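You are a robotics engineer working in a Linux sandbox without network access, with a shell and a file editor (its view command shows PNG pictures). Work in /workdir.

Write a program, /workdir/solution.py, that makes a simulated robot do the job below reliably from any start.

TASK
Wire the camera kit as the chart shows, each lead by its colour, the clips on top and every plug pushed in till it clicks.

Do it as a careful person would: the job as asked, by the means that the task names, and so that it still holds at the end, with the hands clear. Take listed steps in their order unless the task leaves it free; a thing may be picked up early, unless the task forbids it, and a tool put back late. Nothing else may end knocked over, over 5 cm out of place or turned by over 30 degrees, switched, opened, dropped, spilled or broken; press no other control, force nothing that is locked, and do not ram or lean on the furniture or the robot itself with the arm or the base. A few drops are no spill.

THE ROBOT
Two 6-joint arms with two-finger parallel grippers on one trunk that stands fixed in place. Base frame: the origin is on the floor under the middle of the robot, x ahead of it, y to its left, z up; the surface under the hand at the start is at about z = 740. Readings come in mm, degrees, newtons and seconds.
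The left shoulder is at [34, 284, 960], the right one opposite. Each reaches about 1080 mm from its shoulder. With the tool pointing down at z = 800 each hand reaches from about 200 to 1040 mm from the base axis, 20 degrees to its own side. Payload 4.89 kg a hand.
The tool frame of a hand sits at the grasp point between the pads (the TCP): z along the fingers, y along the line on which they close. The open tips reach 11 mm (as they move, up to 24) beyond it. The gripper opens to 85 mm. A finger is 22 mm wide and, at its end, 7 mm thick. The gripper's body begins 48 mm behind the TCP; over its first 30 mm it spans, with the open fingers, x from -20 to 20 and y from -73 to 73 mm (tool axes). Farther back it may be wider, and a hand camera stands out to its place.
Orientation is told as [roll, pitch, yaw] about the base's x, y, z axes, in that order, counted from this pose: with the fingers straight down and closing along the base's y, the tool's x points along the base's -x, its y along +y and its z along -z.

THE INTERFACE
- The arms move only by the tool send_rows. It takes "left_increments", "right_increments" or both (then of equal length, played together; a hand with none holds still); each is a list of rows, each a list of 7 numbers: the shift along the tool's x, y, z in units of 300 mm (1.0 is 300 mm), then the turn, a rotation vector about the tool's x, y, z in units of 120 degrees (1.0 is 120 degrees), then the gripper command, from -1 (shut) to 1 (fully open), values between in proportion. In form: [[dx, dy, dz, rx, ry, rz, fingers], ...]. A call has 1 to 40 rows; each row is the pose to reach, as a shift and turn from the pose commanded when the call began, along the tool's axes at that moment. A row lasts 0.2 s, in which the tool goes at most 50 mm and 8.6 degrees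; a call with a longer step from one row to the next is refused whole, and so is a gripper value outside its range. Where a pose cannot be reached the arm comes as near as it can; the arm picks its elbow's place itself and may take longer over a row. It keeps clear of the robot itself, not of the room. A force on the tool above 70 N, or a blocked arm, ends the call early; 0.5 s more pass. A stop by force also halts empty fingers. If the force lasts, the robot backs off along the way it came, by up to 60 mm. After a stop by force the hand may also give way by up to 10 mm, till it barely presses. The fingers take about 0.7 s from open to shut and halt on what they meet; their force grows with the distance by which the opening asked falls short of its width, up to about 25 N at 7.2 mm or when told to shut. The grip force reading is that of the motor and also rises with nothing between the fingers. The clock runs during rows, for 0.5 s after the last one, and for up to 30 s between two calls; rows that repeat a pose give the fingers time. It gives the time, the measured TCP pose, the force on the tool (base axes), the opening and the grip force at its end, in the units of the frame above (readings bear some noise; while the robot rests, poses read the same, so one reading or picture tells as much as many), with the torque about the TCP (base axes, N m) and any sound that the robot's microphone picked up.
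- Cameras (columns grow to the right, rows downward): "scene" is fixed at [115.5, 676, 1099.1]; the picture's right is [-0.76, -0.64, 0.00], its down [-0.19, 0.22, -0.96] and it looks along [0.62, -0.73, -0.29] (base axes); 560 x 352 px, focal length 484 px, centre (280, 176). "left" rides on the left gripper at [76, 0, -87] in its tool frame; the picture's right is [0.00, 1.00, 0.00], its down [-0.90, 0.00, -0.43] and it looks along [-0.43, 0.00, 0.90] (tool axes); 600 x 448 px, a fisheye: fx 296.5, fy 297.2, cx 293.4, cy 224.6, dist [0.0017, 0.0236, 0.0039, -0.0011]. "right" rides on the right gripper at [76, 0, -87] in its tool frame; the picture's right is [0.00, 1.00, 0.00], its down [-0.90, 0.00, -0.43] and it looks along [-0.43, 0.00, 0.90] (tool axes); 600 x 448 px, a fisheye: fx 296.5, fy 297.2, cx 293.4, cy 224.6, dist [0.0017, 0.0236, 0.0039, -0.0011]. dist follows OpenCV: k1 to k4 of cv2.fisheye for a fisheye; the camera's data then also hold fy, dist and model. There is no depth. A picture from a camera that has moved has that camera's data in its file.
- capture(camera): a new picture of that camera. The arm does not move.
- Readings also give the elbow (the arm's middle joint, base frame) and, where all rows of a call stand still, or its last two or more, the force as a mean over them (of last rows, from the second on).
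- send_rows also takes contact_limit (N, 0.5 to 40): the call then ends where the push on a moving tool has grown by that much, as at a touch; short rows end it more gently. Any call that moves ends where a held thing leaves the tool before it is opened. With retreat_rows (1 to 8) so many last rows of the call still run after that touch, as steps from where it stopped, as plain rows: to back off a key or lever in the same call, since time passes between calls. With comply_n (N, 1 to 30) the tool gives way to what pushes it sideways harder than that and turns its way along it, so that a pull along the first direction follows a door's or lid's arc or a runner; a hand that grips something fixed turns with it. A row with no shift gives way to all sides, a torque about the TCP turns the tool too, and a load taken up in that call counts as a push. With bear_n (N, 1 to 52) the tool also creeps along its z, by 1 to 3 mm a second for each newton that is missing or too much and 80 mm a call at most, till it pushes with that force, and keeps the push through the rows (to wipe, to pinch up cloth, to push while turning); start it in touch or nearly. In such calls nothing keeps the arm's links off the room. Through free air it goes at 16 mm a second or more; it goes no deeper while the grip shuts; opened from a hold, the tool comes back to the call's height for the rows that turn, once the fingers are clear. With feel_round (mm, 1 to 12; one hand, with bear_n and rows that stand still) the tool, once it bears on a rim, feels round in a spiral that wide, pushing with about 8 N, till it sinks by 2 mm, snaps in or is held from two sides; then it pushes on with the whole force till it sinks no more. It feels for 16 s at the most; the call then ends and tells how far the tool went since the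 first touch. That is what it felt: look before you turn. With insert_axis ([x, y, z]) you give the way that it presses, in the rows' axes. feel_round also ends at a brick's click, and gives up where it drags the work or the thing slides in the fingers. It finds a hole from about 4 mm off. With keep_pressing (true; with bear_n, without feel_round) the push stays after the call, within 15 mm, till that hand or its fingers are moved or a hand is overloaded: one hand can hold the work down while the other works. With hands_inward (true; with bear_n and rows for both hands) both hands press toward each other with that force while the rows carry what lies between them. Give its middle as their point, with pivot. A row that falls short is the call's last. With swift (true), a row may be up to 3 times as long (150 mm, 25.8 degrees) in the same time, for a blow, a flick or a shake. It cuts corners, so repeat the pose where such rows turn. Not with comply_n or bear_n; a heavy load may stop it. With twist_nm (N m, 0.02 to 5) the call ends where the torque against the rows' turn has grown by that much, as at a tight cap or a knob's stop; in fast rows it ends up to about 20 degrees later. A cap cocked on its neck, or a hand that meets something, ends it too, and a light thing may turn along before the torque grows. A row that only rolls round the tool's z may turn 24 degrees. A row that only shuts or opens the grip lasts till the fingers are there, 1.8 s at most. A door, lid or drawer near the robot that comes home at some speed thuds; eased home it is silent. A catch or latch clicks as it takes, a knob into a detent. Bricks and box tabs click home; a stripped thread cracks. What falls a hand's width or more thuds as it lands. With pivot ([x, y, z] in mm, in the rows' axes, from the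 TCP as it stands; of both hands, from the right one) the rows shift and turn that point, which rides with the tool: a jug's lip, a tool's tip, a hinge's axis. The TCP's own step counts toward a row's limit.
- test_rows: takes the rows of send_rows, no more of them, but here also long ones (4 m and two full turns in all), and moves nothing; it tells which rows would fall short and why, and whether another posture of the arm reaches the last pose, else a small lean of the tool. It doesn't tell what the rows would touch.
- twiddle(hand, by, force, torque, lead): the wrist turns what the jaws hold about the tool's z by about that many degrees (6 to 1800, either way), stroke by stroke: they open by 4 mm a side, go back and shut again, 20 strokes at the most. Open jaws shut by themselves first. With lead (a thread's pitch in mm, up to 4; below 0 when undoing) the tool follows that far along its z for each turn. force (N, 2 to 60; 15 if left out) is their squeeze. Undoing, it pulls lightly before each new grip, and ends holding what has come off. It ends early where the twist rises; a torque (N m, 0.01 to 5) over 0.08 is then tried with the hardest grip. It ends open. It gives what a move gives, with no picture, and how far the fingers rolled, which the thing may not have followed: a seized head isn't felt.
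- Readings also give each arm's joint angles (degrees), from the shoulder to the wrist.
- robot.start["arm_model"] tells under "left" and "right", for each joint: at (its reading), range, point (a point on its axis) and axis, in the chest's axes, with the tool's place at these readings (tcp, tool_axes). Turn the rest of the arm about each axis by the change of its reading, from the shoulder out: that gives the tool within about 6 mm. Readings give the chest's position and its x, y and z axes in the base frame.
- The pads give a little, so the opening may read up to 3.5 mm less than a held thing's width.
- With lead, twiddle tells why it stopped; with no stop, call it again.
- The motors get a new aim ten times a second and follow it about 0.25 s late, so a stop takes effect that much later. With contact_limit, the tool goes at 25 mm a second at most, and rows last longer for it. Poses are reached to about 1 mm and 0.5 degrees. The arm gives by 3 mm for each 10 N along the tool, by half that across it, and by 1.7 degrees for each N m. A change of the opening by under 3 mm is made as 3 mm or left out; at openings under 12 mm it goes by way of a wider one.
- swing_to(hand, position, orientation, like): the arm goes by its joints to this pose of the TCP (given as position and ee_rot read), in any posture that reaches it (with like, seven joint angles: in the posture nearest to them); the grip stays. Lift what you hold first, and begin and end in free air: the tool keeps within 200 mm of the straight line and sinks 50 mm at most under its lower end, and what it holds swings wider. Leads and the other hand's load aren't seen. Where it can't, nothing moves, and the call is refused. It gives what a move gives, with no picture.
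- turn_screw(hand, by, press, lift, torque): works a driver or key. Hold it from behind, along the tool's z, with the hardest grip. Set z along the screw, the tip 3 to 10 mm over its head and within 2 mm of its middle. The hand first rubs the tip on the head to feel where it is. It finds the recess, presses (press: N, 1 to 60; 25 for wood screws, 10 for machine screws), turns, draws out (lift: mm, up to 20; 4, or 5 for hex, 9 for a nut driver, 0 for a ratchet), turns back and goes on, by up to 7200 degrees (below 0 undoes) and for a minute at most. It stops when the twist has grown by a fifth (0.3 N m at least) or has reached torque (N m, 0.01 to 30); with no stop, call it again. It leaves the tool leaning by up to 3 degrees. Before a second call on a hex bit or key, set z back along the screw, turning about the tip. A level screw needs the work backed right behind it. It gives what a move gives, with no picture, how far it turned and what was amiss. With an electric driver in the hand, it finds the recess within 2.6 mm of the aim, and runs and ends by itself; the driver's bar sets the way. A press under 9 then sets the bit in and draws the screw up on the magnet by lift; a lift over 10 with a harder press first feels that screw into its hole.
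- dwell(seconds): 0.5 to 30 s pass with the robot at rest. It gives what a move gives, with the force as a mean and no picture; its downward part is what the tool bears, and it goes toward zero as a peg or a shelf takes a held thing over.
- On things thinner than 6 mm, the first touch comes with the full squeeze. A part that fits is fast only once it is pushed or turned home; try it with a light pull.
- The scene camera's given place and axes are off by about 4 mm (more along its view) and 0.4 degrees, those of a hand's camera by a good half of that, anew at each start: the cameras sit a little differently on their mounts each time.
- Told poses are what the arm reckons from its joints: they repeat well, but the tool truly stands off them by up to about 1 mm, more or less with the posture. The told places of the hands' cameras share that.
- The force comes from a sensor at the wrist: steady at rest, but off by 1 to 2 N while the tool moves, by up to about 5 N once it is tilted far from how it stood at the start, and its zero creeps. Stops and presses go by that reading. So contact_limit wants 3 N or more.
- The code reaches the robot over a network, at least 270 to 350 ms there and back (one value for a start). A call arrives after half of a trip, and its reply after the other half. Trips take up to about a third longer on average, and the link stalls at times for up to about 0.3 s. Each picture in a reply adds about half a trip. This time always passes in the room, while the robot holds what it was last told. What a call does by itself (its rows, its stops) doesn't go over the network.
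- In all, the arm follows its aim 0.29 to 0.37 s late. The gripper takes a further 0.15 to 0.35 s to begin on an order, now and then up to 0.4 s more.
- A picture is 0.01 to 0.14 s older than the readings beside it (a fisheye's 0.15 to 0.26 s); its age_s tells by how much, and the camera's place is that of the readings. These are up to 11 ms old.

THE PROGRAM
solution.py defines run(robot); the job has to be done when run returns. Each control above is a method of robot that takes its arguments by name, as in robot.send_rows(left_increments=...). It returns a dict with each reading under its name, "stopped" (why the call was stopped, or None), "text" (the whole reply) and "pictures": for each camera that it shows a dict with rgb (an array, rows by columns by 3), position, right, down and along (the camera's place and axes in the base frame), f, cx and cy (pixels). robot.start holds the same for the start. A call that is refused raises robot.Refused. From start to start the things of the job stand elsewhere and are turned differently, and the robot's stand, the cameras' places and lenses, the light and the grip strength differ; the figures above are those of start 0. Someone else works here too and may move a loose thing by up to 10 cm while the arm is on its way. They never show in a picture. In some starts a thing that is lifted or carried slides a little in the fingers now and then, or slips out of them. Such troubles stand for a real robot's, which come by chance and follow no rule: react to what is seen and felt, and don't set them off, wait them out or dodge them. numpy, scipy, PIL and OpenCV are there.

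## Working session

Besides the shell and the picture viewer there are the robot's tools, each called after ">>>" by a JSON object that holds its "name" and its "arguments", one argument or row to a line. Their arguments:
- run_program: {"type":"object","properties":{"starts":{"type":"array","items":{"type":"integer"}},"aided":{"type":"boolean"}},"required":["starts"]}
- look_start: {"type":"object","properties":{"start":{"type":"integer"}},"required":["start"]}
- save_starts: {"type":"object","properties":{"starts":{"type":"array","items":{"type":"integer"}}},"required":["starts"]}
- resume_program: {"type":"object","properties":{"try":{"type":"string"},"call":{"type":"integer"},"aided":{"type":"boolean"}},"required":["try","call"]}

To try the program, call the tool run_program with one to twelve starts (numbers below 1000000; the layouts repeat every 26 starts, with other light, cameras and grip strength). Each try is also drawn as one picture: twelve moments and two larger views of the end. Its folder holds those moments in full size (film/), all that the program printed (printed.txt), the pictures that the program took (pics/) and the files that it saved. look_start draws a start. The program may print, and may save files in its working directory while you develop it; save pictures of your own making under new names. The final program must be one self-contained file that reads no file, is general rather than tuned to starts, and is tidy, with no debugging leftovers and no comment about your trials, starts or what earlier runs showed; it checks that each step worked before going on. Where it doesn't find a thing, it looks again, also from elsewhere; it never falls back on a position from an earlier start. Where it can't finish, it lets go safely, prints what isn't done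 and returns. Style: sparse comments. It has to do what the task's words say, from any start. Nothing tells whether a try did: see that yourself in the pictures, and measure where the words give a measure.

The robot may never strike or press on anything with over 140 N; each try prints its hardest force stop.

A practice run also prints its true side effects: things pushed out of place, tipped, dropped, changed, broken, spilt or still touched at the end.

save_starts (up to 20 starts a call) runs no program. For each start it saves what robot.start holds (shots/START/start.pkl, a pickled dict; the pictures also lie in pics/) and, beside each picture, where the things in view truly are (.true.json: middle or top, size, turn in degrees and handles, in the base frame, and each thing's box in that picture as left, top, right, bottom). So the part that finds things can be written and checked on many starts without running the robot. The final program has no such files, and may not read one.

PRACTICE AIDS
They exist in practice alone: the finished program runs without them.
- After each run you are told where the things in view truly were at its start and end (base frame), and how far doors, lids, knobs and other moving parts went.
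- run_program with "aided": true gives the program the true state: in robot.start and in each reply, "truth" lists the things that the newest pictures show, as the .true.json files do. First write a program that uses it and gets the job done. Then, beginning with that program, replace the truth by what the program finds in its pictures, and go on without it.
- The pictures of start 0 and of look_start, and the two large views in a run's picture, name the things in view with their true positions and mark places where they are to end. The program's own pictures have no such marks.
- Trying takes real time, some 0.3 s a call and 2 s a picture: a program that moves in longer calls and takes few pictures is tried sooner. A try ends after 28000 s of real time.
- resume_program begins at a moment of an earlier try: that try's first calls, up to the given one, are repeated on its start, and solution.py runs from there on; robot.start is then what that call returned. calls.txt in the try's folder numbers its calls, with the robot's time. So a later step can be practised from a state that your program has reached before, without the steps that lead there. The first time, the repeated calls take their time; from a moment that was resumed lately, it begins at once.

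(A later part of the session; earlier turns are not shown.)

```bash
cd /workdir && cat src/g_job.py
```

```text
@dataclass
class Hold:
    """A way to take a plug or a cable; raised keeps the fingertips above cables that lie beside it."""
    hand: Hand
    spot: np.ndarray
    yaw: float
    lean: float
    width: float = 0.0
    raised: bool = False

    def stop(self):
        return at_height(self.spot, standing(self.lean)), self.yaw, self.lean


def unwound(plug, socket):
    """The plug's yaw, counted so that turning it to its socket doesn't wind the cable."""
    outward = 50 if socket == CHART[plug.colour][0] else -50
    return outward + wrap(plug.yaw - outward)


class Job:
    def __init__(self, robot):
        self.robot = robot
        self.sounds = []
        self.hands = [Hand(robot, side, self.sounds) for side in ("left", "right")]
        self.hand = self.lead = self.kit = self.surface = None
        self.plugged = set()
        self.loose = {colour: [] for colour in CHART}
        self.setbacks = dict.fromkeys(CHART, 0)
        self.misses = []
        self.chance = np.random.default_rng(0)

    def open_sockets(self, colour):
        return [name for name in CHART[colour] if name not in self.plugged]

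    def seated(self, colour):
        return [Plug(colour, self.kit.socket(name, 28), self.kit.yaw) for name in CHART[colour] if name in self.plugged]

    def heard(self, sound, since=0):
        return any(sound in text for text in self.sounds[since:])

    def clicked(self, since):
        return self.heard("snap", since) or self.heard("click", since)

    # Getting about

    def park(self, hand):
        rest = np.array([500.0, 520.0 * hand.sign, TABLE + 290])
        if np.linalg.norm(hand.aim[0] - rest) > 20:
            hand.travel(rest, 0, 0)

    def use(self, hand):
        for other in self.hands:
            if other is not hand:
                self.park(other)
        self.hand = hand

    def effort(self, hand, *stops):
        """How awkward some stops are for a hand; infinite where it doesn't reach."""
        stretch = max(hand.stretch(*stop) for stop in stops)
        return 3 * stretch + 0.4 * (hand is not self.hand) if stretch < 1 else np.inf

    def collides(self, place, yaw, lean, plugged):
        points = self.kit.local(place + (GRIPPER_POINTS - PINCH) @ orientation(yaw, lean).T)[:, None]
        stiff_ends = [([-58, SOCKETS[name] - 2, 15], [-42, SOCKETS[name] + 2, SOCKET_HEIGHT + 2]) for name in plugged]
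        boxes = np.array([*self.kit.solids(plugged), *stiff_ends])
        return bool(np.any(np.all((points > boxes[:, 0] - 1.5) & (points < boxes[:, 1] + 1.5), axis=2)))

    # Looking

    def survey(self):
        for x, y, height, lean in ((645, 40, 275, -22), (605, -60, 305, -30), (620, 140, 245, -12)):
            move_together(self.robot, {hand: [(at_height([x, y + 230 * hand.sign], height), 0, lean)] for hand in self.hands})
            views = [hand.look() for hand in self.hands]
            self.kit = find_kit(views)
            if self.kit:
                self.surface = Surface(self.kit)
                move_together(self.robot, {hand: [(self.kit.place([-250, 190 * hand.sign - 70, 285]), self.kit.yaw, 0)] for hand in self.hands})
                for view in views + [hand.look() for hand in self.hands]:
                    self.note(view)
                return True
        return False

    def note(self, view):
        """Brings the surface and the loose plugs up to date with a view."""
        def in_plain_sight(plug):
            around = plug.at + lattice([-25, 0, 25], [-25, 0, 25], [0])[:, :, 0]
            return view.sample(view.free, around).min() > 0.9 and apart(plug.at, view.origin) < 0.9 * (view.origin[2] - TABLE)

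        view.classify(self.kit.hidden(self.plugged))
        self.surface.update(view, self.plugged)
        for colour in CHART:
            wanted = len(self.open_sockets(colour))
            found = find_plugs(view, colour, self.kit) if wanted else []
            earlier = [plug for plug in self.loose[colour] if not in_plain_sight(plug)]
            kept = []
            for plug in sorted(found + earlier, key=lambda p: p.range / 1500 - p.score - 0.25 * p.fresh):
                if all(apart(plug.at, other.at) > 25 or (plug in found) == (other in found) for other in kept):
                    kept.append(plug)
            self.loose[colour] = kept[:wanted]

    def disturbed(self, colour):
        self.surface.moved(colour)
        for plugs in self.loose.values():
            for plug in plugs:
                plug.fresh = False

    def look_over(self, ahead, left):
        """A wide view round a place given in the kit's axes."""
        stop = self.kit.place([ahead, left, 285]), self.kit.yaw, 0
        self.use(min(self.hands, key=lambda hand: self.effort(hand, stop)))
        self.hand.travel(*stop)
        self.note(self.hand.look())

    def hover(self, hold):
        """A close view from above a hold."""
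        self.use(hold.hand)
        self.hand.travel(at_height(hold.spot + 10 * heading(hold.yaw)[0], HOVER), hold.yaw, hold.lean)
        self.note(self.hand.look())

    def viewpoint(self, spot, yaw):
        """A hold to look at a spot from, along a heading if a hand reaches that."""
        holds = [Hold(hand, spot, angle, LEANS[0]) for angle in (yaw, wrap(yaw, 180), self.kit.yaw) for hand in self.hands]
        return min(holds, key=lambda hold: min(self.effort(hold.hand, hold.stop()), 9 + hold.hand.stretch(*hold.stop())) + 0.5 * (hold.yaw != yaw))

    def trace(self, end):
        return self.surface.trace(end.colour, end.at - 20 * heading(end.yaw)[0], end.yaw + 180)

    def locate(self, colour):
        """A lead's loose plugs as they lie now; one that isn't seen is put, with no score, where the cable ends."""
        def seen():
            return [plug for plug in self.loose[colour] if plug.fresh]

        wanted = len(self.open_sockets(colour))
        hints = [end.at for end in self.loose[colour] + self.seated(colour)] or [self.kit.socket(name, 120) for name in CHART[colour]]
        x, y, _ = self.kit.local(np.mean(hints, 0))
        for ahead, left in ((np.clip(x - 60, -300, -180), y), (-150, y + 170), (-150, y - 170), (-290, 200), (-290, -330)):
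            self.look_over(ahead, np.clip(left, -500, 380))
            known = seen() + self.seated(colour)
            if len(known) == 1:
                spots, yaws = self.trace(known[0])
                guess = Plug(colour, spots[-1] + 20 * heading(yaws[-1])[0], wrap(yaws[-1]))
                if len(spots) > 55 and self.kit.on_worktop(guess.at):
                    self.hover(self.viewpoint(guess.at, self.kit.yaw))
                    return (seen() + [guess])[:wanted]
            if len(known) == 2:
                return seen()
        return (seen() + [guess])[:wanted] if len(known) == 1 else []

    def close_look(self, plug, socket):
        """The plug as seen from right above it; None if it is no longer there."""
        for _ in range(3):
            self.hover(self.hold_on(plug, socket) or self.viewpoint(plug.at, unwound(plug, socket)))
            near = [p for p in self.loose[plug.colour] if p.fresh and p.range < 300 and apart(p.at, plug.at) < 60]
            if not near:
                return None
            last, plug = plug, min(near, key=lambda p: apart(p.at, plug.at))
            if apart(plug.at, last.at) < 20 and abs(wrap(plug.yaw - last.yaw)) < 30:
                break
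        return plug

    # Choosing

    def next_lead(self):
        """The first of the order in which the leads get least in each other's way."""
        left = [colour for colour in CHART if self.open_sockets(colour)]
        traces = {colour: [self.trace(plug)[0] for plug in self.loose[colour]] for colour in left}
        if_later, if_earlier = {}, {}
        for other in CHART:
            loop, obstacles = self.kit.loop(other), self.surface.obstacles([other])
            for colour in set(left) - {other}:
                plugs = self.loose[colour]
                if_later[other, colour] = 0.6 * sum(self.surface.clutter(obstacles, p.at, p.yaw, 14, 28).sum() > 15 for p in plugs)
                if_later[other, colour] += 0.5 * any(self.surface.covers(obstacles, colour, spots) for spots in traces[colour])
                gaps = np.array([apart(loop, p.at).min() for p in plugs])
                if_earlier[other, colour] = np.sum(0.5 * ramp(gaps, 45, 18) + 0.15 * ramp(gaps, 120, 20))

        def trouble(order):
            total = 0.25 * max(0, self.setbacks[order[0]] - 2) - 1.5 * bool(self.seated(order[0])) - 0.5 * (order[0] == self.lead)
            for i, colour in enumerate(order):
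                total += (1 - 0.03 * i) * sum((if_earlier if other in order[:i] else if_later)[other, colour] for other in all_but(colour))
            return total

        print("order", min(permutations(left), key=trouble), {k: round(float(v), 1) for k, v in if_later.items() if v > 0})  # dbg
        return min(permutations(left), key=trouble)[0]

    def pair_up(self, colour, plugs):
        """Each loose plug with its socket, so that the cable needn't cross itself; the one to do first comes first."""
        sockets = self.open_sockets(colour)
        if len(plugs) < 2:
            return list(zip(plugs, sockets))
        turns = [np.diff(self.trace(plug)[1]).sum() if plug.score else 0 for plug in plugs]
        winding = turns[0] - turns[1]
        if (winding if abs(winding) > 120 else self.kit.local(plugs[0].at)[1] - self.kit.local(plugs[1].at)[1]) < 0:
            plugs = plugs[::-1]

        def upset(first):
            """How much the other plug is crossed or dragged if this one goes first."""
            socket, other = self.kit.socket(sockets[first], 36), plugs[1 - first].at
            beside = self.kit.local(socket)[1] - self.kit.local(other)[1]
            return max(0, 70 - beside * (1 - 2 * first)) * 2 + max(0, apart(socket, other) - 200)

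        return [(plugs[i], sockets[i]) for i in sorted((0, 1), key=upset)]

    def tolerance(self, colour):
        """The clutter put up with at a hold; it grows while a lead makes no headway."""
        return 12 + 10 * max(0, self.setbacks[colour] - 3)

    def hold_on(self, plug, socket):
        """The best hold to take a plug to its socket with; None if it can't be taken as it lies."""
        if not plug.score:
            return None
        shape, yaw = shape_of(plug.colour), unwound(plug, socket)
        obstacles = self.surface.obstacles(all_but(plug.colour))
        options = [(np.inf, None)]
        for back in (0, 3, 6):
            spot, width = plug.at - back * heading(yaw)[0], 2 * shape.half_width
            barred, cables = self.surface.clutter(obstacles, spot, yaw, width, shape.tip + back, plug.range < 300)
            for hand, lean in product(self.hands, LEANS):
                hold = Hold(hand, spot, yaw, lean, width, cables > 10)
                if barred < self.tolerance(plug.colour) and not self.collides(*hold.stop(), self.plugged):
                    effort = self.effort(hand, hold.stop(), (self.kit.socket(socket, 12 + back), self.kit.yaw, lean))
                    options.append((barred / 10 + min(cables, 20) / 15 + back / 8 - lean / 8 + effort, hold))
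        return min(options, key=lambda option: option[0])[1]

    def place_costs(self, plug, socket, yaw):
        """Places round a plug, and how badly it would lie at each with that yaw."""
        places = plug.at + lattice(*[np.arange(-240, 241, 6)] * 2, [0]).reshape(-1, 3)
        places = places[self.kit.on_worktop(places, 25) & (self.kit.local(places)[:, 0] < -58)]
        crowd = self.surface.crowd(plug.colour)
        cost = sum(1.5 * self.surface.sample(crowd, places + ahead * heading(yaw)[0]) for ahead in (-10, 15))
        cost += apart(places, self.kit.socket(socket, 60)) / 150 + 2 * ramp(apart(places, plug.at), 30, 15)
        for end in self.loose[plug.colour] + self.seated(plug.colour):
            if apart(end.at, plug.at) > 25:
                cost += 2 * ramp(apart(places, end.at), 90, 35)
        return places, cost

    def spots_along(self, plug):
        """Where a lead may be taken to move a plug: (way back from it, spot, yaw toward it, width, raised)."""
        colour, obstacles = plug.colour, self.surface.obstacles(all_but(plug.colour))
        found = [(back, plug.at - back * heading(plug.yaw)[0], plug.yaw, 2 * shape_of(colour).half_width)
                 for back in (0, 7, 14, -8, -15, -22) if plug.score]
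        for end in [plug] + [end for end in self.loose[colour] + self.seated(colour) if apart(end.at, plug.at) > 25]:
            spots, yaws = self.trace(end)
            for i in range(3, len(spots) - 2, 2):
                back, yaw = (20 + 5 * i, yaws[i] + 180) if end is plug else (LEAD - 20 - 5 * i, yaws[i])
                on_cable = self.surface.sample(self.surface.layers[colour], spots[i - 2:i + 3]).mean() > 0.45
                if on_cable and (0 if end is plug else 80) < back < 260:
                    found.append((back, spots[i], yaw, CABLE))
        for back, spot, yaw, width in found:
            barred, cables = self.surface.clutter(obstacles, spot, yaw, width, own=width > CABLE and plug.range < 300)
            if barred + cables * (width == CABLE) < self.tolerance(colour):
                yield back, spot, yaw, width, width > CABLE and cables > 10

    def plan_shift(self, plug, socket):
        """The best way to bring a plug to a free place: a hold, a slide out from under things, and the hand's goal and turn."""
        upright = np.clip(self.kit.yaw - unwound(plug, socket), -100, 100)
        costs = {turn: self.place_costs(plug, socket, plug.yaw + turn) for turn in (upright, upright / 2, 0.0)}
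        options = []
        for (back, spot, way, width, raised), turn in product(self.spots_along(plug), costs):
            places, cost = costs[turn]
            moves, lengths = places - plug.at, apart(places, plug.at)
            goals = places + Rotation.from_euler("z", turn, degrees=True).apply(spot - plug.at)
            if back <= 55:
                # The plug follows the hand, but a cable that is pushed back springs out again.
                cost = cost + lengths / (250 if width > CABLE else 120) + 1.2 * ramp(-moves @ heading(plug.yaw)[0], 0, 120)
                cost += abs(upright - turn) / 60
            elif turn == 0:
                cost = cost + 1 + lengths / 120 + 20 * (moves @ (spot - plug.at) < 0.8 * lengths * apart(spot, plug.at))
            else:
                continue
            cost += abs(back) / 80 + 0.4 * raised + sum(1.5 * (apart(spot, missed) < 12) for missed in self.misses)
            cost += sum(20 * (apart(goals, end.at) > LEAD - back - 80) for end in self.seated(plug.colour))
            cost += self.chance.uniform(0, 0.2 * self.setbacks[plug.colour])
            options += [(cost[i], back, spot, way, width, raised, goals[i], turn) for i in np.argsort(cost)[:60:12] if cost[i] < 20]
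        for _, back, spot, way, width, raised, goal, turn in sorted(options, key=lambda option: option[0]):
            for yaw, lean in product(sorted((wrap(way), wrap(way + 180)), key=lambda yaw: abs(yaw + turn / 2)), (0, LEANS[1])):
                stops = (at_height(spot, standing(lean)), yaw, lean), (at_height(goal, standing(lean)), yaw + turn, lean)
                hand = min(self.hands, key=lambda hand: self.effort(hand, *stops))
                if self.effort(hand, *stops) < np.inf and not any(self.collides(*stop, self.plugged) for stop in stops):
                    print("  pull plan", plug.colour, self.kit.local(spot)[:2].round(), round(yaw), (goal - spot)[:2].round(), "back", back, "turn", round(turn), "raised", raised, "cost", round(_, 2), len(options))  # dbg
                    return Hold(hand, spot, yaw, lean, width, raised), -np.clip(2 * back, 0, 45) * heading(way)[0], goal, turn
        return None

    # Handling

    def take(self, hold):
        """Sets the fingertips down at a hold and shuts them; whether they then hold a thing of the right width."""
        hand, (low, yaw, lean) = self.hand, hold.stop()
        hand.opening = opening_for(hold.width)
        hand.move((at_height(low, HOVER - 25), yaw, lean), (low + 20 * UP, yaw, lean), step=28)
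        touched = not hand.move((low + (CABLE + 0.6 if hold.raised else -5) * UP, yaw, lean), step=4, contact_limit=5)
        height = hand.position[2] - low[2]
        if height < 0.55 * hold.width:
            if touched:
                hand.move((low + (height + 0.8 * (height < 5)) * UP, yaw, lean))
            hand.grip(0.0)
            print("  take", round(height, 1), hand.width)  # dbg
            if hold.width - 2.5 < hand.width < hold.width + 1.3:
                self.misses.clear()
                return True
        print("  no hold", round(height, 1), hand.width)  # dbg
        self.misses.append(hold.spot)
        hand.let_go(NARROW)
        return False

    def set_down(self):
        """Lowers what is held to the table, and lets go."""
        hand = self.hand
        hand.point = PINCH
        place, yaw, lean = hand.aim
        if hand.width > 2:
            hand.move((at_height(place, standing(lean) + 0.5), yaw, lean), step=4, contact_limit=4)
        hand.let_go(NARROW + 4)

    def carry(self, goal, yaw, lean):
        """Takes what is held over the other leads to a goal, lower if its cable is held down; False if it snags or is lost."""
        hand, width, origin = self.hand, self.hand.width, self.hand.aim[0]
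        for rise in sorted({np.clip(0.6 * apart(origin, goal) - 48, 0, 90), 0}, reverse=True):
            place, first_yaw, _ = hand.aim
            start, end = self.kit.local(place), self.kit.local(goal)
            leave, arrive = (np.array([min(point[0], -45), point[1], 48]) for point in (start, end))
            arch = [(leave + share * (arrive - leave) + rise * UP, first_yaw + share * (yaw - first_yaw)) for share in (0.1, 0.85)]
            path = [([start[0], start[1], 48], first_yaw), (leave, first_yaw), *arch, (arrive, yaw), (end, yaw)]
            stops = [(self.kit.place(point), angle, lean) for point, angle in path]
            if rise and max(hand.stretch(*stop) for stop in stops[2:4]) > 0.99:
                continue
            arrived = hand.move(*stops, step=25, contact_limit=6)
            if hand.width < width - 2.5:
                return False
            if arrived:
                return True
            print("  snag", round(rise), hand.force, self.kit.local(hand.position).round())  # dbg
        hand.back_toward(origin, 30)
        return False

    def shift(self, plug, socket):
        """Brings a plug to lie where it can be taken, by a hold on it or on its cable."""
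        plan = self.plan_shift(plug, socket)
        if not plan:
            print("  no pull")  # dbg
            return
        hold, slide, goal, turn = plan
        if hold.width == CABLE or hold.hand is not self.hand:
            self.hover(hold)
        if hold.width == CABLE:
            hold.spot, hold.yaw, sure = self.surface.cable_at(plug.colour, hold.spot, hold.yaw)
            clutter = self.surface.clutter(self.surface.obstacles(all_but(plug.colour)), hold.spot, hold.yaw, CABLE).sum()
            print("  cable", self.kit.local(hold.spot)[:2].round(), round(hold.yaw), round(sure, 2), round(clutter))  # dbg
            if sure < 0.5 or clutter > 1.5 * self.tolerance(plug.colour):
                self.misses.append(hold.spot)
                return
        if not self.take(hold):
            return
        self.disturbed(plug.colour)
        start, yaw, lean = self.hand.aim
        if self.hand.move((start + 5 * UP, yaw, lean), (start + slide + 10 * UP, yaw, lean), step=10, contact_limit=6):
            self.carry(at_height(goal, 25), yaw + turn, lean)
        else:
            print("  pull stopped", self.hand.force)  # dbg
            self.hand.back_toward(start, 10)
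        plug.at = plug.at + (self.hand.aim[0] - start) * [1, 1, 0]
        self.set_down()

    def ease(self):
        """Takes the push off a plug."""
        ahead = heading(self.kit.yaw)[0]
        if self.hand.force @ ahead < -4:
            self.hand.shift(0.16 * (self.hand.force @ ahead) * ahead)

    def push_in(self, mouth, lean):
        """Feels the held plug's nose into the mouth and pushes it home; True at the click."""
        hand, yaw, since = self.hand, self.kit.yaw, len(self.sounds)
        ahead, left = heading(yaw)

        def depth():
            return (hand.position - mouth) @ ahead

        for sideways, upward in ((0, 0.9), (0, 3), (0, -1.5), (2.5, 0.9), (-2.5, 0.9)):
            aim = mouth + sideways * left + upward * UP
            hand.move((aim - 6 * ahead, yaw, lean), step=10)
            error = hand.aim[0] - hand.position
            aim = aim + error - (error @ ahead) * ahead
            hand.move((aim - 3 * ahead, yaw, lean), (aim + 8 * ahead, yaw, lean), step=2, contact_limit=10)
            print("  in", sideways, upward, round(depth(), 1), hand.force, self.sounds[since:])  # dbg
            if depth() < 3.5:
                continue
            for tilt in (0, -3.5, 3.5, -6):
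                if tilt:
                    hand.move((aim + (depth() - 0.5) * ahead, yaw, lean + tilt))
                hand.move((aim + 21 * ahead, yaw, lean + tilt), step=2, contact_limit=24)
                print("  home", tilt, self.kit.local(hand.position - mouth + self.kit.origin).round(1), hand.force, self.sounds[since:])  # dbg
                if self.clicked(since):
                    self.ease()
                    return True
                if depth() < 6 or hand.width < 10:
                    break
            if depth() >= 6:
                break
        hand.shift(-(depth() + 20) * ahead, step=4)
        return False

    def line_up(self, colour, socket, origin, axes, give):
        """Finds the held plug and the socket in a picture: the mouth and the lean that levels the plug, or None if they don't fit.

        origin and axes tell how the plug is expected to sit in the tool frame, give how far its height may be off.
        """
        hand, kit, shape = self.hand, self.kit, shape_of(colour)
        ahead, left = heading(kit.yaw)
        mouth, lean = kit.socket(socket), hand.aim[2]
        for _ in range(3):
            view = hand.look()
            view.classify(kit.hidden(self.plugged))
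            seen, seen_axes, dip, match = fit_held(view, shape, view.tcp + view.tool @ origin, axes @ view.tool.T, give)
            nose = seen + shape.tip * seen_axes[0]
            mouth, contrast = find_socket(view, kit, socket, mouth)
            print("  nose moved", (view.tool.T @ (nose - view.tcp) - hand.point).round(1), "dip", round(dip, 1), "match", round(match, 2), "socket", (mouth - kit.socket(socket)).round(1), round(contrast, 2), held_rightly(view, colour, seen, seen_axes), round(getattr(view, "clip", 0), 2))  # dbg
            if match < 0.5 or contrast < 0.4 or not held_rightly(view, colour, seen, seen_axes):
                return None
            # A finger may hide the edge of a mouth that lies to one side.
            if abs((mouth - nose) @ left) < 1.2 + 2 * (contrast > 0.93):
                break
            hand.move((mouth - 20 * ahead, kit.yaw, lean))
        hand.point = view.tool.T @ (nose - view.tcp)
        level = lean - dip * ramp(abs(dip), 0.5, 2)
        home = mouth + (shape.tip - shape.front) * ahead + orientation(kit.yaw, level) @ (PINCH - hand.point), kit.yaw, level
        return (mouth, level) if -9 < dip < 16 and hand.stretch(*home) < 1.01 and not self.collides(*home, []) else None

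    def connect(self, plug, socket, hold):
        """Takes a plug and plugs it in; one that doesn't go in is laid down in front of its socket."""
        colour, shape, hand = plug.colour, shape_of(plug.colour), hold.hand
        if hand is not self.hand:
            self.hover(hold)
        taken = self.take(hold)
        self.disturbed(colour)
        if not taken:
            return False
        self.loose[colour] = [other for other in self.loose[colour] if apart(other.at, plug.at) > 10]
        tcp, tool = hand.measured
        origin, axes = tool.T @ (at_height(plug.at, shape.half_height) - tcp) * [1, 0, 1], orientation(0, hold.lean)
        hand.point = origin + shape.tip * axes[0]
        if self.carry(self.kit.socket(socket, 20), self.kit.yaw, hold.lean):
            aim = self.line_up(colour, socket, origin, axes, 1.5 if hold.raised else 0.45)
            if aim and self.push_in(*aim):
                self.plugged.add(socket)
                hand.let_go(NARROW)
                return True
            hand.move((self.kit.socket(socket, 28), self.kit.yaw, hold.lean), step=5, contact_limit=6)
        else:  # dbg
            print("  carry failed", hand.force, hand.width, hand.reply["stopped"])  # dbg
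        self.set_down()
        self.loose[colour].append(Plug(colour, at_height(hand.aim[0], shape.half_height), hand.aim[1]))
        return False

    def step(self, colour):
        """Plugs in one end of a lead, or else brings a plug to lie better; whether a plug went in."""
        def trouble(pair):
            hold = self.hold_on(*pair)
            return hold.raised if hold else 2

        pairs = self.pair_up(colour, self.locate(colour))
        print(colour, self.setbacks[colour], [(s, self.kit.local(p.at)[:2].round().tolist(), round(p.yaw), round(float(p.score), 2), int(trouble((p, s)))) for p, s in pairs])  # dbg
        if not pairs:
            return False
        glimpsed, socket = min(pairs, key=trouble)
        plug = self.close_look(glimpsed, socket) if glimpsed.score else glimpsed
        if plug is None:
            print("  gone")  # dbg
            if self.setbacks[colour] % 2:
                self.shift(Plug(colour, glimpsed.at, glimpsed.yaw), socket)
            return False
        for name in self.open_sockets(colour):
            if self.kit.encloses(name, plug):
                print("  is in", name)  # dbg
                self.plugged.add(name)
                self.loose[colour].remove(plug)
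                self.press(name, seen=True)
                return name in self.plugged
        hold = self.hold_on(plug, socket)
        print("  close", self.kit.local(plug.at)[:2].round(1), round(plug.yaw), round(plug.score, 2), self.surface.clutter(self.surface.obstacles(all_but(colour)), plug.at, plug.yaw, 14, 28, True).round(), hold and (hold.hand.side, round(apart(hold.spot, plug.at)), hold.raised, hold.lean))  # dbg
        if hold and self.setbacks[colour] % 4 != 3:
            return self.connect(plug, socket, hold)
        self.shift(plug, socket)
        return False

    # Checking

    def press(self, socket, seen):
        """Takes a seated plug once more and pushes it home; whether it had come loose.

        Where the fingers can't get at the socket, it goes by whether the lead was seen in it.
        """
        place, yaw = self.kit.socket(socket, 25), self.kit.yaw
        hand, lean = min(((hand, lean) for lean in LEANS for hand in self.hands), key=lambda o: self.effort(o[0], (place, yaw, o[1])) - o[1])
        self.use(hand)
        hand.travel(at_height(place, HOVER - 25), yaw, lean)
        hand.move((place + 30 * UP, yaw, lean))
        hand.move((place, yaw, lean), step=4, contact_limit=5)
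        home, since = seen, len(self.sounds)
        if hand.position[2] < place[2] + 7:
            hand.grip(0.0)
            home = hand.width > 11
            if home:
                hand.shift(16 * heading(yaw)[0], step=2, contact_limit=22)
                home = self.clicked(since) or (hand.position - place) @ heading(yaw)[0] < 6
                self.ease()
        print("press", socket, hand.width, self.kit.local(hand.position).round(1), home, self.sounds[since:])  # dbg
        hand.let_go(NARROW)
        if not home:
            self.plugged.discard(socket)
        return not home or self.clicked(since)

    def in_doubt(self):
        """The sockets that a fresh look doesn't show their lead coming out of."""
        self.surface.sharpness[:] = 0
        for left in sorted((150, -270), key=lambda left: apart(self.kit.place([0, left, 0]), self.hand.tcp)):
            self.look_over(-110, left)
        before = lattice(np.arange(-62, -47, 2), np.arange(-9, 10), [0])[:, :, 0]
        return [name for colour, sockets in CHART.items() for name in sockets if name in self.plugged
                and self.surface.sample(self.surface.layers[colour], self.kit.socket(name) + before).max(1).mean() < 0.3]

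    def check(self):
        """Tries the plugs that are in doubt, and the others too till every pop that was heard is accounted for."""
        pops = sum(text.count("pop") for text in self.sounds)
        self.sounds.clear()
        doubts = self.in_doubt()
        for socket in doubts + [name for name in SOCKETS if name in self.plugged and name not in doubts]:
            if socket in doubts or pops > 0:
                pops -= self.press(socket, seen=socket not in doubts)

    def work(self):
        for _ in range(60):
            if len(self.plugged) < len(SOCKETS) and not self.heard("pop"):
                self.lead = self.next_lead()
                self.setbacks[self.lead] = 0 if self.step(self.lead) else self.setbacks[self.lead] + 1
            else:
                self.check()
                if len(self.plugged) == len(SOCKETS) and not self.heard("pop"):
                    return

    def finish(self):
        if self.hand and self.hand.opening == 0:
            self.set_down()
        for hand in self.hands:
            self.park(hand)


def run(robot):
    job = Job(robot)
    try:
        if job.survey():
            job.work()
    except robot.Refused as refusal:
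        print("a move was refused:", refusal)
    job.finish()
    missing = [name for name in SOCKETS if name not in job.plugged]
    if missing:
        print("not done: no plug in", ", ".join(missing))
```

```bash
cd /workdir && cat src/f_hand.py src/e_surface.py
```

```text
# Boxes round the nearly shut gripper and its camera: from, to, half width, and height over the fingertips from, to.
GRIPPER = [(-11, 11, 21, 0, 38), (-20, 20, 26, 38, 72), (-14, 14, 44, 42, 72), (-20, 20, 70, 72, 102),
           (-45, 45, 70, 102, 130), (-105, -40, 25, 85, 130)]
GRIPPER_POINTS = np.vstack([lattice(-np.linspace(back, front, 7), np.linspace(-half, half, 13), TIP - np.linspace(low, high, 6)).reshape(-1, 3)
                            for back, front, half, low, high in GRIPPER])


def standing(lean):
    """The pinch point's height when the fingertips stand on the table."""
    return (TIP - PINCH[2]) * np.cos(np.radians(lean)) + 11 * abs(np.sin(np.radians(lean)))


class Hand:
    """One arm with its gripper and camera.

    A stop is (place, yaw, lean); its place is that of self.point, which rides with the tool.
    """

    WRIST, REACH, TWIST = 242.0, 912.0, 165.0

    def __init__(self, robot, side, sounds):
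        self.robot, self.side, self.sounds = robot, side, sounds
        self.sign = 1 if side == "left" else -1
        self.shoulder = np.add(robot.start["chest position"], robot.start["arm_model"][side]["point"][0])
        self.reply = robot.start
        self.tcp, self.axes = self.measured
        self.point = PINCH
        self.opening = NARROW
        picture = robot.start["pictures"][side]
        self.told_offset = picture["position"] - self.tcp - self.tool_axes(picture) @ CAMERA_AT
        place, match = locate_camera(picture, self.width)
        self.camera_at = place if match > 0.7 else CAMERA_AT

    @property
    def measured(self):
        roll, lean, yaw = self.reply[self.side + "_ee_rot"]
        return np.array(self.reply[self.side + "_position"], float), orientation(yaw, lean, roll)

    @property
    def position(self):
        tcp, axes = self.measured
        return tcp + axes @ self.point

    @property
    def force(self):
        return np.array(self.reply[self.side + "_force"], float)

    @property
    def width(self):
        return self.reply[self.side + "_gripper_width"]

    @property
    def aim(self):
        """The stop commanded last."""
        _, lean, yaw = Rotation.from_matrix(self.axes @ FINGERS_DOWN).as_euler("xyz", degrees=True)
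        bearing = self.bearing(self.tcp)
        return self.tcp + self.axes @ self.point, bearing + wrap(yaw - bearing), lean

    def bearing(self, place):
        """The yaw at which the last joint is in the middle of its range."""
        x, y, _ = place - self.shoulder
        return np.degrees(np.arctan2(y, x)) + 12 * self.sign

    def stretch(self, place, yaw, lean):
        """The share of the arm's reach that the pinch point takes at a stop."""
        if abs(yaw - self.bearing(place)) > self.TWIST:
            return np.inf
        return np.linalg.norm(place - orientation(yaw, lean)[:, 2] * (self.WRIST + PINCH[2]) - self.shoulder) / self.REACH

    @staticmethod
    def tool_axes(picture):
        return Rotation.from_matrix(np.array([picture["right"], picture["down"], picture["along"]]).T @ CAMERA_AXES).as_matrix()

    def look(self):
        reply = self.robot.capture(camera=self.side)
        self.listen(reply)
        picture = reply["pictures"][self.side]
        axes = self.tool_axes(picture)
        tcp = picture["position"] - self.told_offset - axes @ CAMERA_AT
        view = View(picture, tcp + axes @ self.camera_at, CAMERA_AXES @ axes.T)
        view.tcp, view.tool = tcp, axes
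        return view

    def listen(self, reply):
        if reply.get("heard"):
            self.sounds.append(str(reply["heard"]))

    def poses(self, stops, step):
        """TCP poses, a row apart, through the stops."""
        poses, last = [], np.hstack(self.aim)
        for stop in map(np.hstack, stops):
            change = stop - last
            count = max(1, int(np.ceil(max(np.linalg.norm(change[:3]) / step, np.linalg.norm(change[3:]) / 7.5))))
            for between in np.linspace(last, stop, count + 1)[1:]:
                axes = orientation(*between[3:])
                poses.append((between[:3] - axes @ self.point, axes))
            last = stop
        return poses

    def rows(self, poses):
        grip = self.opening / 42.5 - 1
        return [[*(self.axes.T @ (tcp - self.tcp) / 300).tolist(),
                 *(Rotation.from_matrix(self.axes.T @ axes).as_rotvec(degrees=True) / 120).tolist(), grip] for tcp, axes in poses]

    def arrived(self, reply, pose):
        """Takes in the reply to rows that end in a pose; whether the hand got there."""
        self.reply = reply
        self.listen(reply)
        (tcp, axes), (true_tcp, true_axes) = pose, self.measured
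        if reply["stopped"] or "out of reach" in reply["text"] or np.linalg.norm(tcp - true_tcp) > 12:
            self.tcp, self.axes = true_tcp, true_axes
            return False
        trust = 0.3 * (np.linalg.norm(self.force) < 3)
        slip = Rotation.from_matrix(axes.T @ true_axes).as_rotvec()
        self.tcp, self.axes = tcp + trust * (true_tcp - tcp), axes @ Rotation.from_rotvec(trust * slip).as_matrix()
        return True

    def follow(self, poses, **options):
        for first in range(0, len(poses), 40):
            part = poses[first:first + 40]
            if not self.arrived(self.robot.send_rows(**{self.side + "_increments": self.rows(part)}, **options), part[-1]):
                return False
        return True

    def move(self, *stops, step=42.0, **options):
        """Goes through the stops; False if something ended the move early."""
        return self.follow(self.poses(stops, step), **options)

    def shift(self, offset, **options):
        place, yaw, lean = self.aim
        return self.move((place + offset, yaw, lean), **options)

    def grip(self, opening):
        self.opening = opening
        self.follow([(self.tcp, self.axes)])

    def rise(self):
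        """The stop, if one is needed, that lifts the hand clear."""
        place, yaw, lean = self.aim
        return [(at_height(place, HOVER - 25), yaw, lean)] if place[2] < TABLE + HOVER - 30 else []

    def travel(self, place, yaw, lean):
        """Goes to a stop in free air, or as near as the arm reaches."""
        for _ in range(30):
            if not 1 < self.stretch(place, yaw, lean) < np.inf:
                break
            place = place + 5 * (self.shoulder - place) * [1, 1, 0] / apart(self.shoulder, place)
        self.opening = NARROW
        return self.move(*self.rise(), (place, yaw, lean))

    def back_toward(self, place, length):
        """Slackens a cable that has snagged on the way from a place."""
        way = (place - self.aim[0]) * [1, 1, 0]
        self.shift(way * min(1, length / max(np.linalg.norm(way), 1)), step=10)

    def let_go(self, opening):
        """Opens the fingers and lifts them clear, giving way to a cable that is taut round them."""
        self.point = PINCH
        self.grip(opening)
        for height in (self.aim[0][2] - TABLE + 35, HOVER - 25):
            place, yaw, lean = self.aim
            self.move((at_height(place, height), yaw, lean), step=20)
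            for _ in range(3):
                pull = self.force * [1, 1, 0]
                if np.linalg.norm(pull) > 3.5:
                    print("  hooked", self.force, round(height))  # dbg
                    self.shift(20 * pull / np.linalg.norm(pull), step=5, contact_limit=8)


def move_together(robot, plans):
    """Moves both hands at once; plans maps a hand to its stops."""
    paths = {hand: hand.poses(stops, 42.0) for hand, stops in plans.items()}
    count = max(len(path) for path in paths.values())
    paths = {hand: path + path[-1:] * (count - len(path)) for hand, path in paths.items()}
    for first in range(0, count, 40):
        parts = {hand: path[first:first + 40] for hand, path in paths.items()}
        reply = robot.send_rows(**{hand.side + "_increments": hand.rows(part) for hand, part in parts.items()})
        if not all([hand.arrived(reply, part[-1]) for hand, part in parts.items()]):
            return


class Surface:
    """The table from above: a layer for each lead's colour, and one for anything at all."""

    CELL = 1.5

    def __init__(self, kit):
        self.kit = kit
        ahead, left = (np.arange(low - 30, high + 30, self.CELL) for low, high in WORKTOP.T)
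        self.cells = kit.place(lattice(ahead, left, [3.0])[:, :, 0])
        self.layers = {name: np.zeros(self.cells.shape[:2], np.float32) for name in [*CHART, "things"]}
        self.sharpness = np.zeros(self.cells.shape[:2], np.float32)

    def update(self, view, plugged):
        height = view.origin[2] - TABLE
        distance = np.linalg.norm(self.cells - view.origin, axis=2)
        sharpness = height / distance ** 2 * (view.sample(view.free, self.cells) > 0.99) * (distance < 1.8 * height)
        better = sharpness > self.sharpness
        self.sharpness[better] = sharpness[better]
        self.layers["things"][better] = view.sample(view.things, self.cells)[better]
        for colour, sockets in CHART.items():
            # A cable sags from a seated plug to the table.
            reach = np.min([apart(self.cells, self.kit.socket(name)) if name in plugged else distance + 1e3 for name in sockets], 0)
            rise = (SOCKET_HEIGHT - 3) * np.exp(-(np.maximum(reach - 40, 0) / 60) ** 2)
            self.layers[colour][better] = view.sample(view.maps[colour], self.cells + rise[..., None] * UP)[better]

    def moved(self, colour):
        self.sharpness *= 0.25
        self.layers[colour][:] = 0

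    def sample(self, layer, points):
        index = (self.kit.local(points)[..., :2] - WORKTOP[0] + 30) / self.CELL
        return map_coordinates(layer, np.moveaxis(index, -1, 0), order=1)

    def obstacles(self, colours):
        """Two layers of some leads, without specks: all of them, and their plugs alone."""
        layers = [ramp(self.layers[colour], 0.35, 0.7) for colour in colours]
        layers = [layer * ramp(cv2.GaussianBlur(layer, (0, 0), 6), 0.07, 0.11) for layer in layers]
        return np.max(layers, 0), np.max([cv2.morphologyEx(layer, cv2.MORPH_OPEN, disk(7)) for layer in layers], 0)

    def crowd(self, colour):
        """A layer that grows from 0 to 1 toward the other leads."""
        taken = cv2.GaussianBlur(self.obstacles(all_but(colour))[0], (0, 0), 1.0) > 0.4
        gap = cv2.distanceTransform((~taken).astype(np.uint8), cv2.DIST_L2, 3) * self.CELL
        return ramp(gap, 34, 12).astype(np.float32)

    def clutter(self, obstacles, spot, yaw, width, ahead=12.5, own=False):
        """The areas (mm2) of what bars a hold, and of cables under the fingertips; own counts the lead itself among those."""
        side = opening_for(width) / 2 + 9
        grid = lattice(np.arange(-12.5, ahead), np.arange(-side, side + 0.1))
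        points, across = spot + grid @ np.array(heading(yaw)), np.abs(grid[..., 1])
        leads, plugs = (self.sample(layer, points) for layer in obstacles)
        anything = self.sample(self.layers["things"], points) * (across > width / 2 + 6) * own
        between = across < 4.5
        beside = ~between & (grid[..., 0] < 13)
        return np.array([(leads * between + plugs * beside).sum(), (np.maximum(leads, anything) * beside).sum()])

    def covers(self, obstacles, colour, spots):
        """Whether the obstacles lie across a traced cable."""
        fine = np.linspace(spots[:-1], spots[1:], 4)
        return np.any(self.sample(obstacles[0], fine) - self.sample(self.layers[colour], fine) > 0.5)

    def trace(self, colour, spot, yaw):
        """Follows a cable from a spot along a heading: its points, 5 mm apart, and their headings."""
        own = self.layers[colour]
        trail = own + 0.3 * np.max([self.layers[other] for other in all_but(colour)], 0)
        turns, steps, shifts = np.arange(-25, 26, 2.5), np.arange(3, 16), np.arange(-4, 4.1, 0.5)
        spots, yaws, sure = [spot], [yaw], 1
        for _ in range(int((LEAD - 40) / 5)):
            score = self.sample(trail, np.array([spot + np.outer(steps, heading(yaw + turn)[0]) for turn in turns])).mean(1)
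            if score.max() < 0.2 or len(spots) > sure + 12:
                break
            yaw += 0.7 * turns[score > 0.9 * score.max()].mean()
            spot = spot + 5 * heading(yaw)[0]
            across = spot + np.outer(shifts, heading(yaw)[1])
            weight = self.sample(own, across) + 0.02
            spot = (spot + weight @ across / weight.sum()) / 2
            spots.append(spot)
            yaws.append(yaw)
            if weight.max() > 0.4:
                sure = len(spots)
        return np.array(spots[:sure]), np.array(yaws[:sure])

    def cable_at(self, colour, spot, yaw):
        """The middle and heading of the cable near a spot, and how surely it is there (0 to 1)."""
        trials = [(spot + shift * heading(yaw)[1], yaw + turn) for shift in np.arange(-10, 10.1, 0.5) for turn in range(-24, 25, 4)]
        strip = lattice(np.arange(-11, 12, 2), [-1.2, 0, 1.2])
        scores = self.sample(self.layers[colour], np.array([at + strip @ np.array(heading(angle)) for at, angle in trials])).mean((1, 2))
        return *trials[scores.argmax()], scores.max()


def all_but(colour):
    return [other for other in CHART if other != colour]


def opening_for(width):
    return NARROW if width > 2 * CABLE else 13.0
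```

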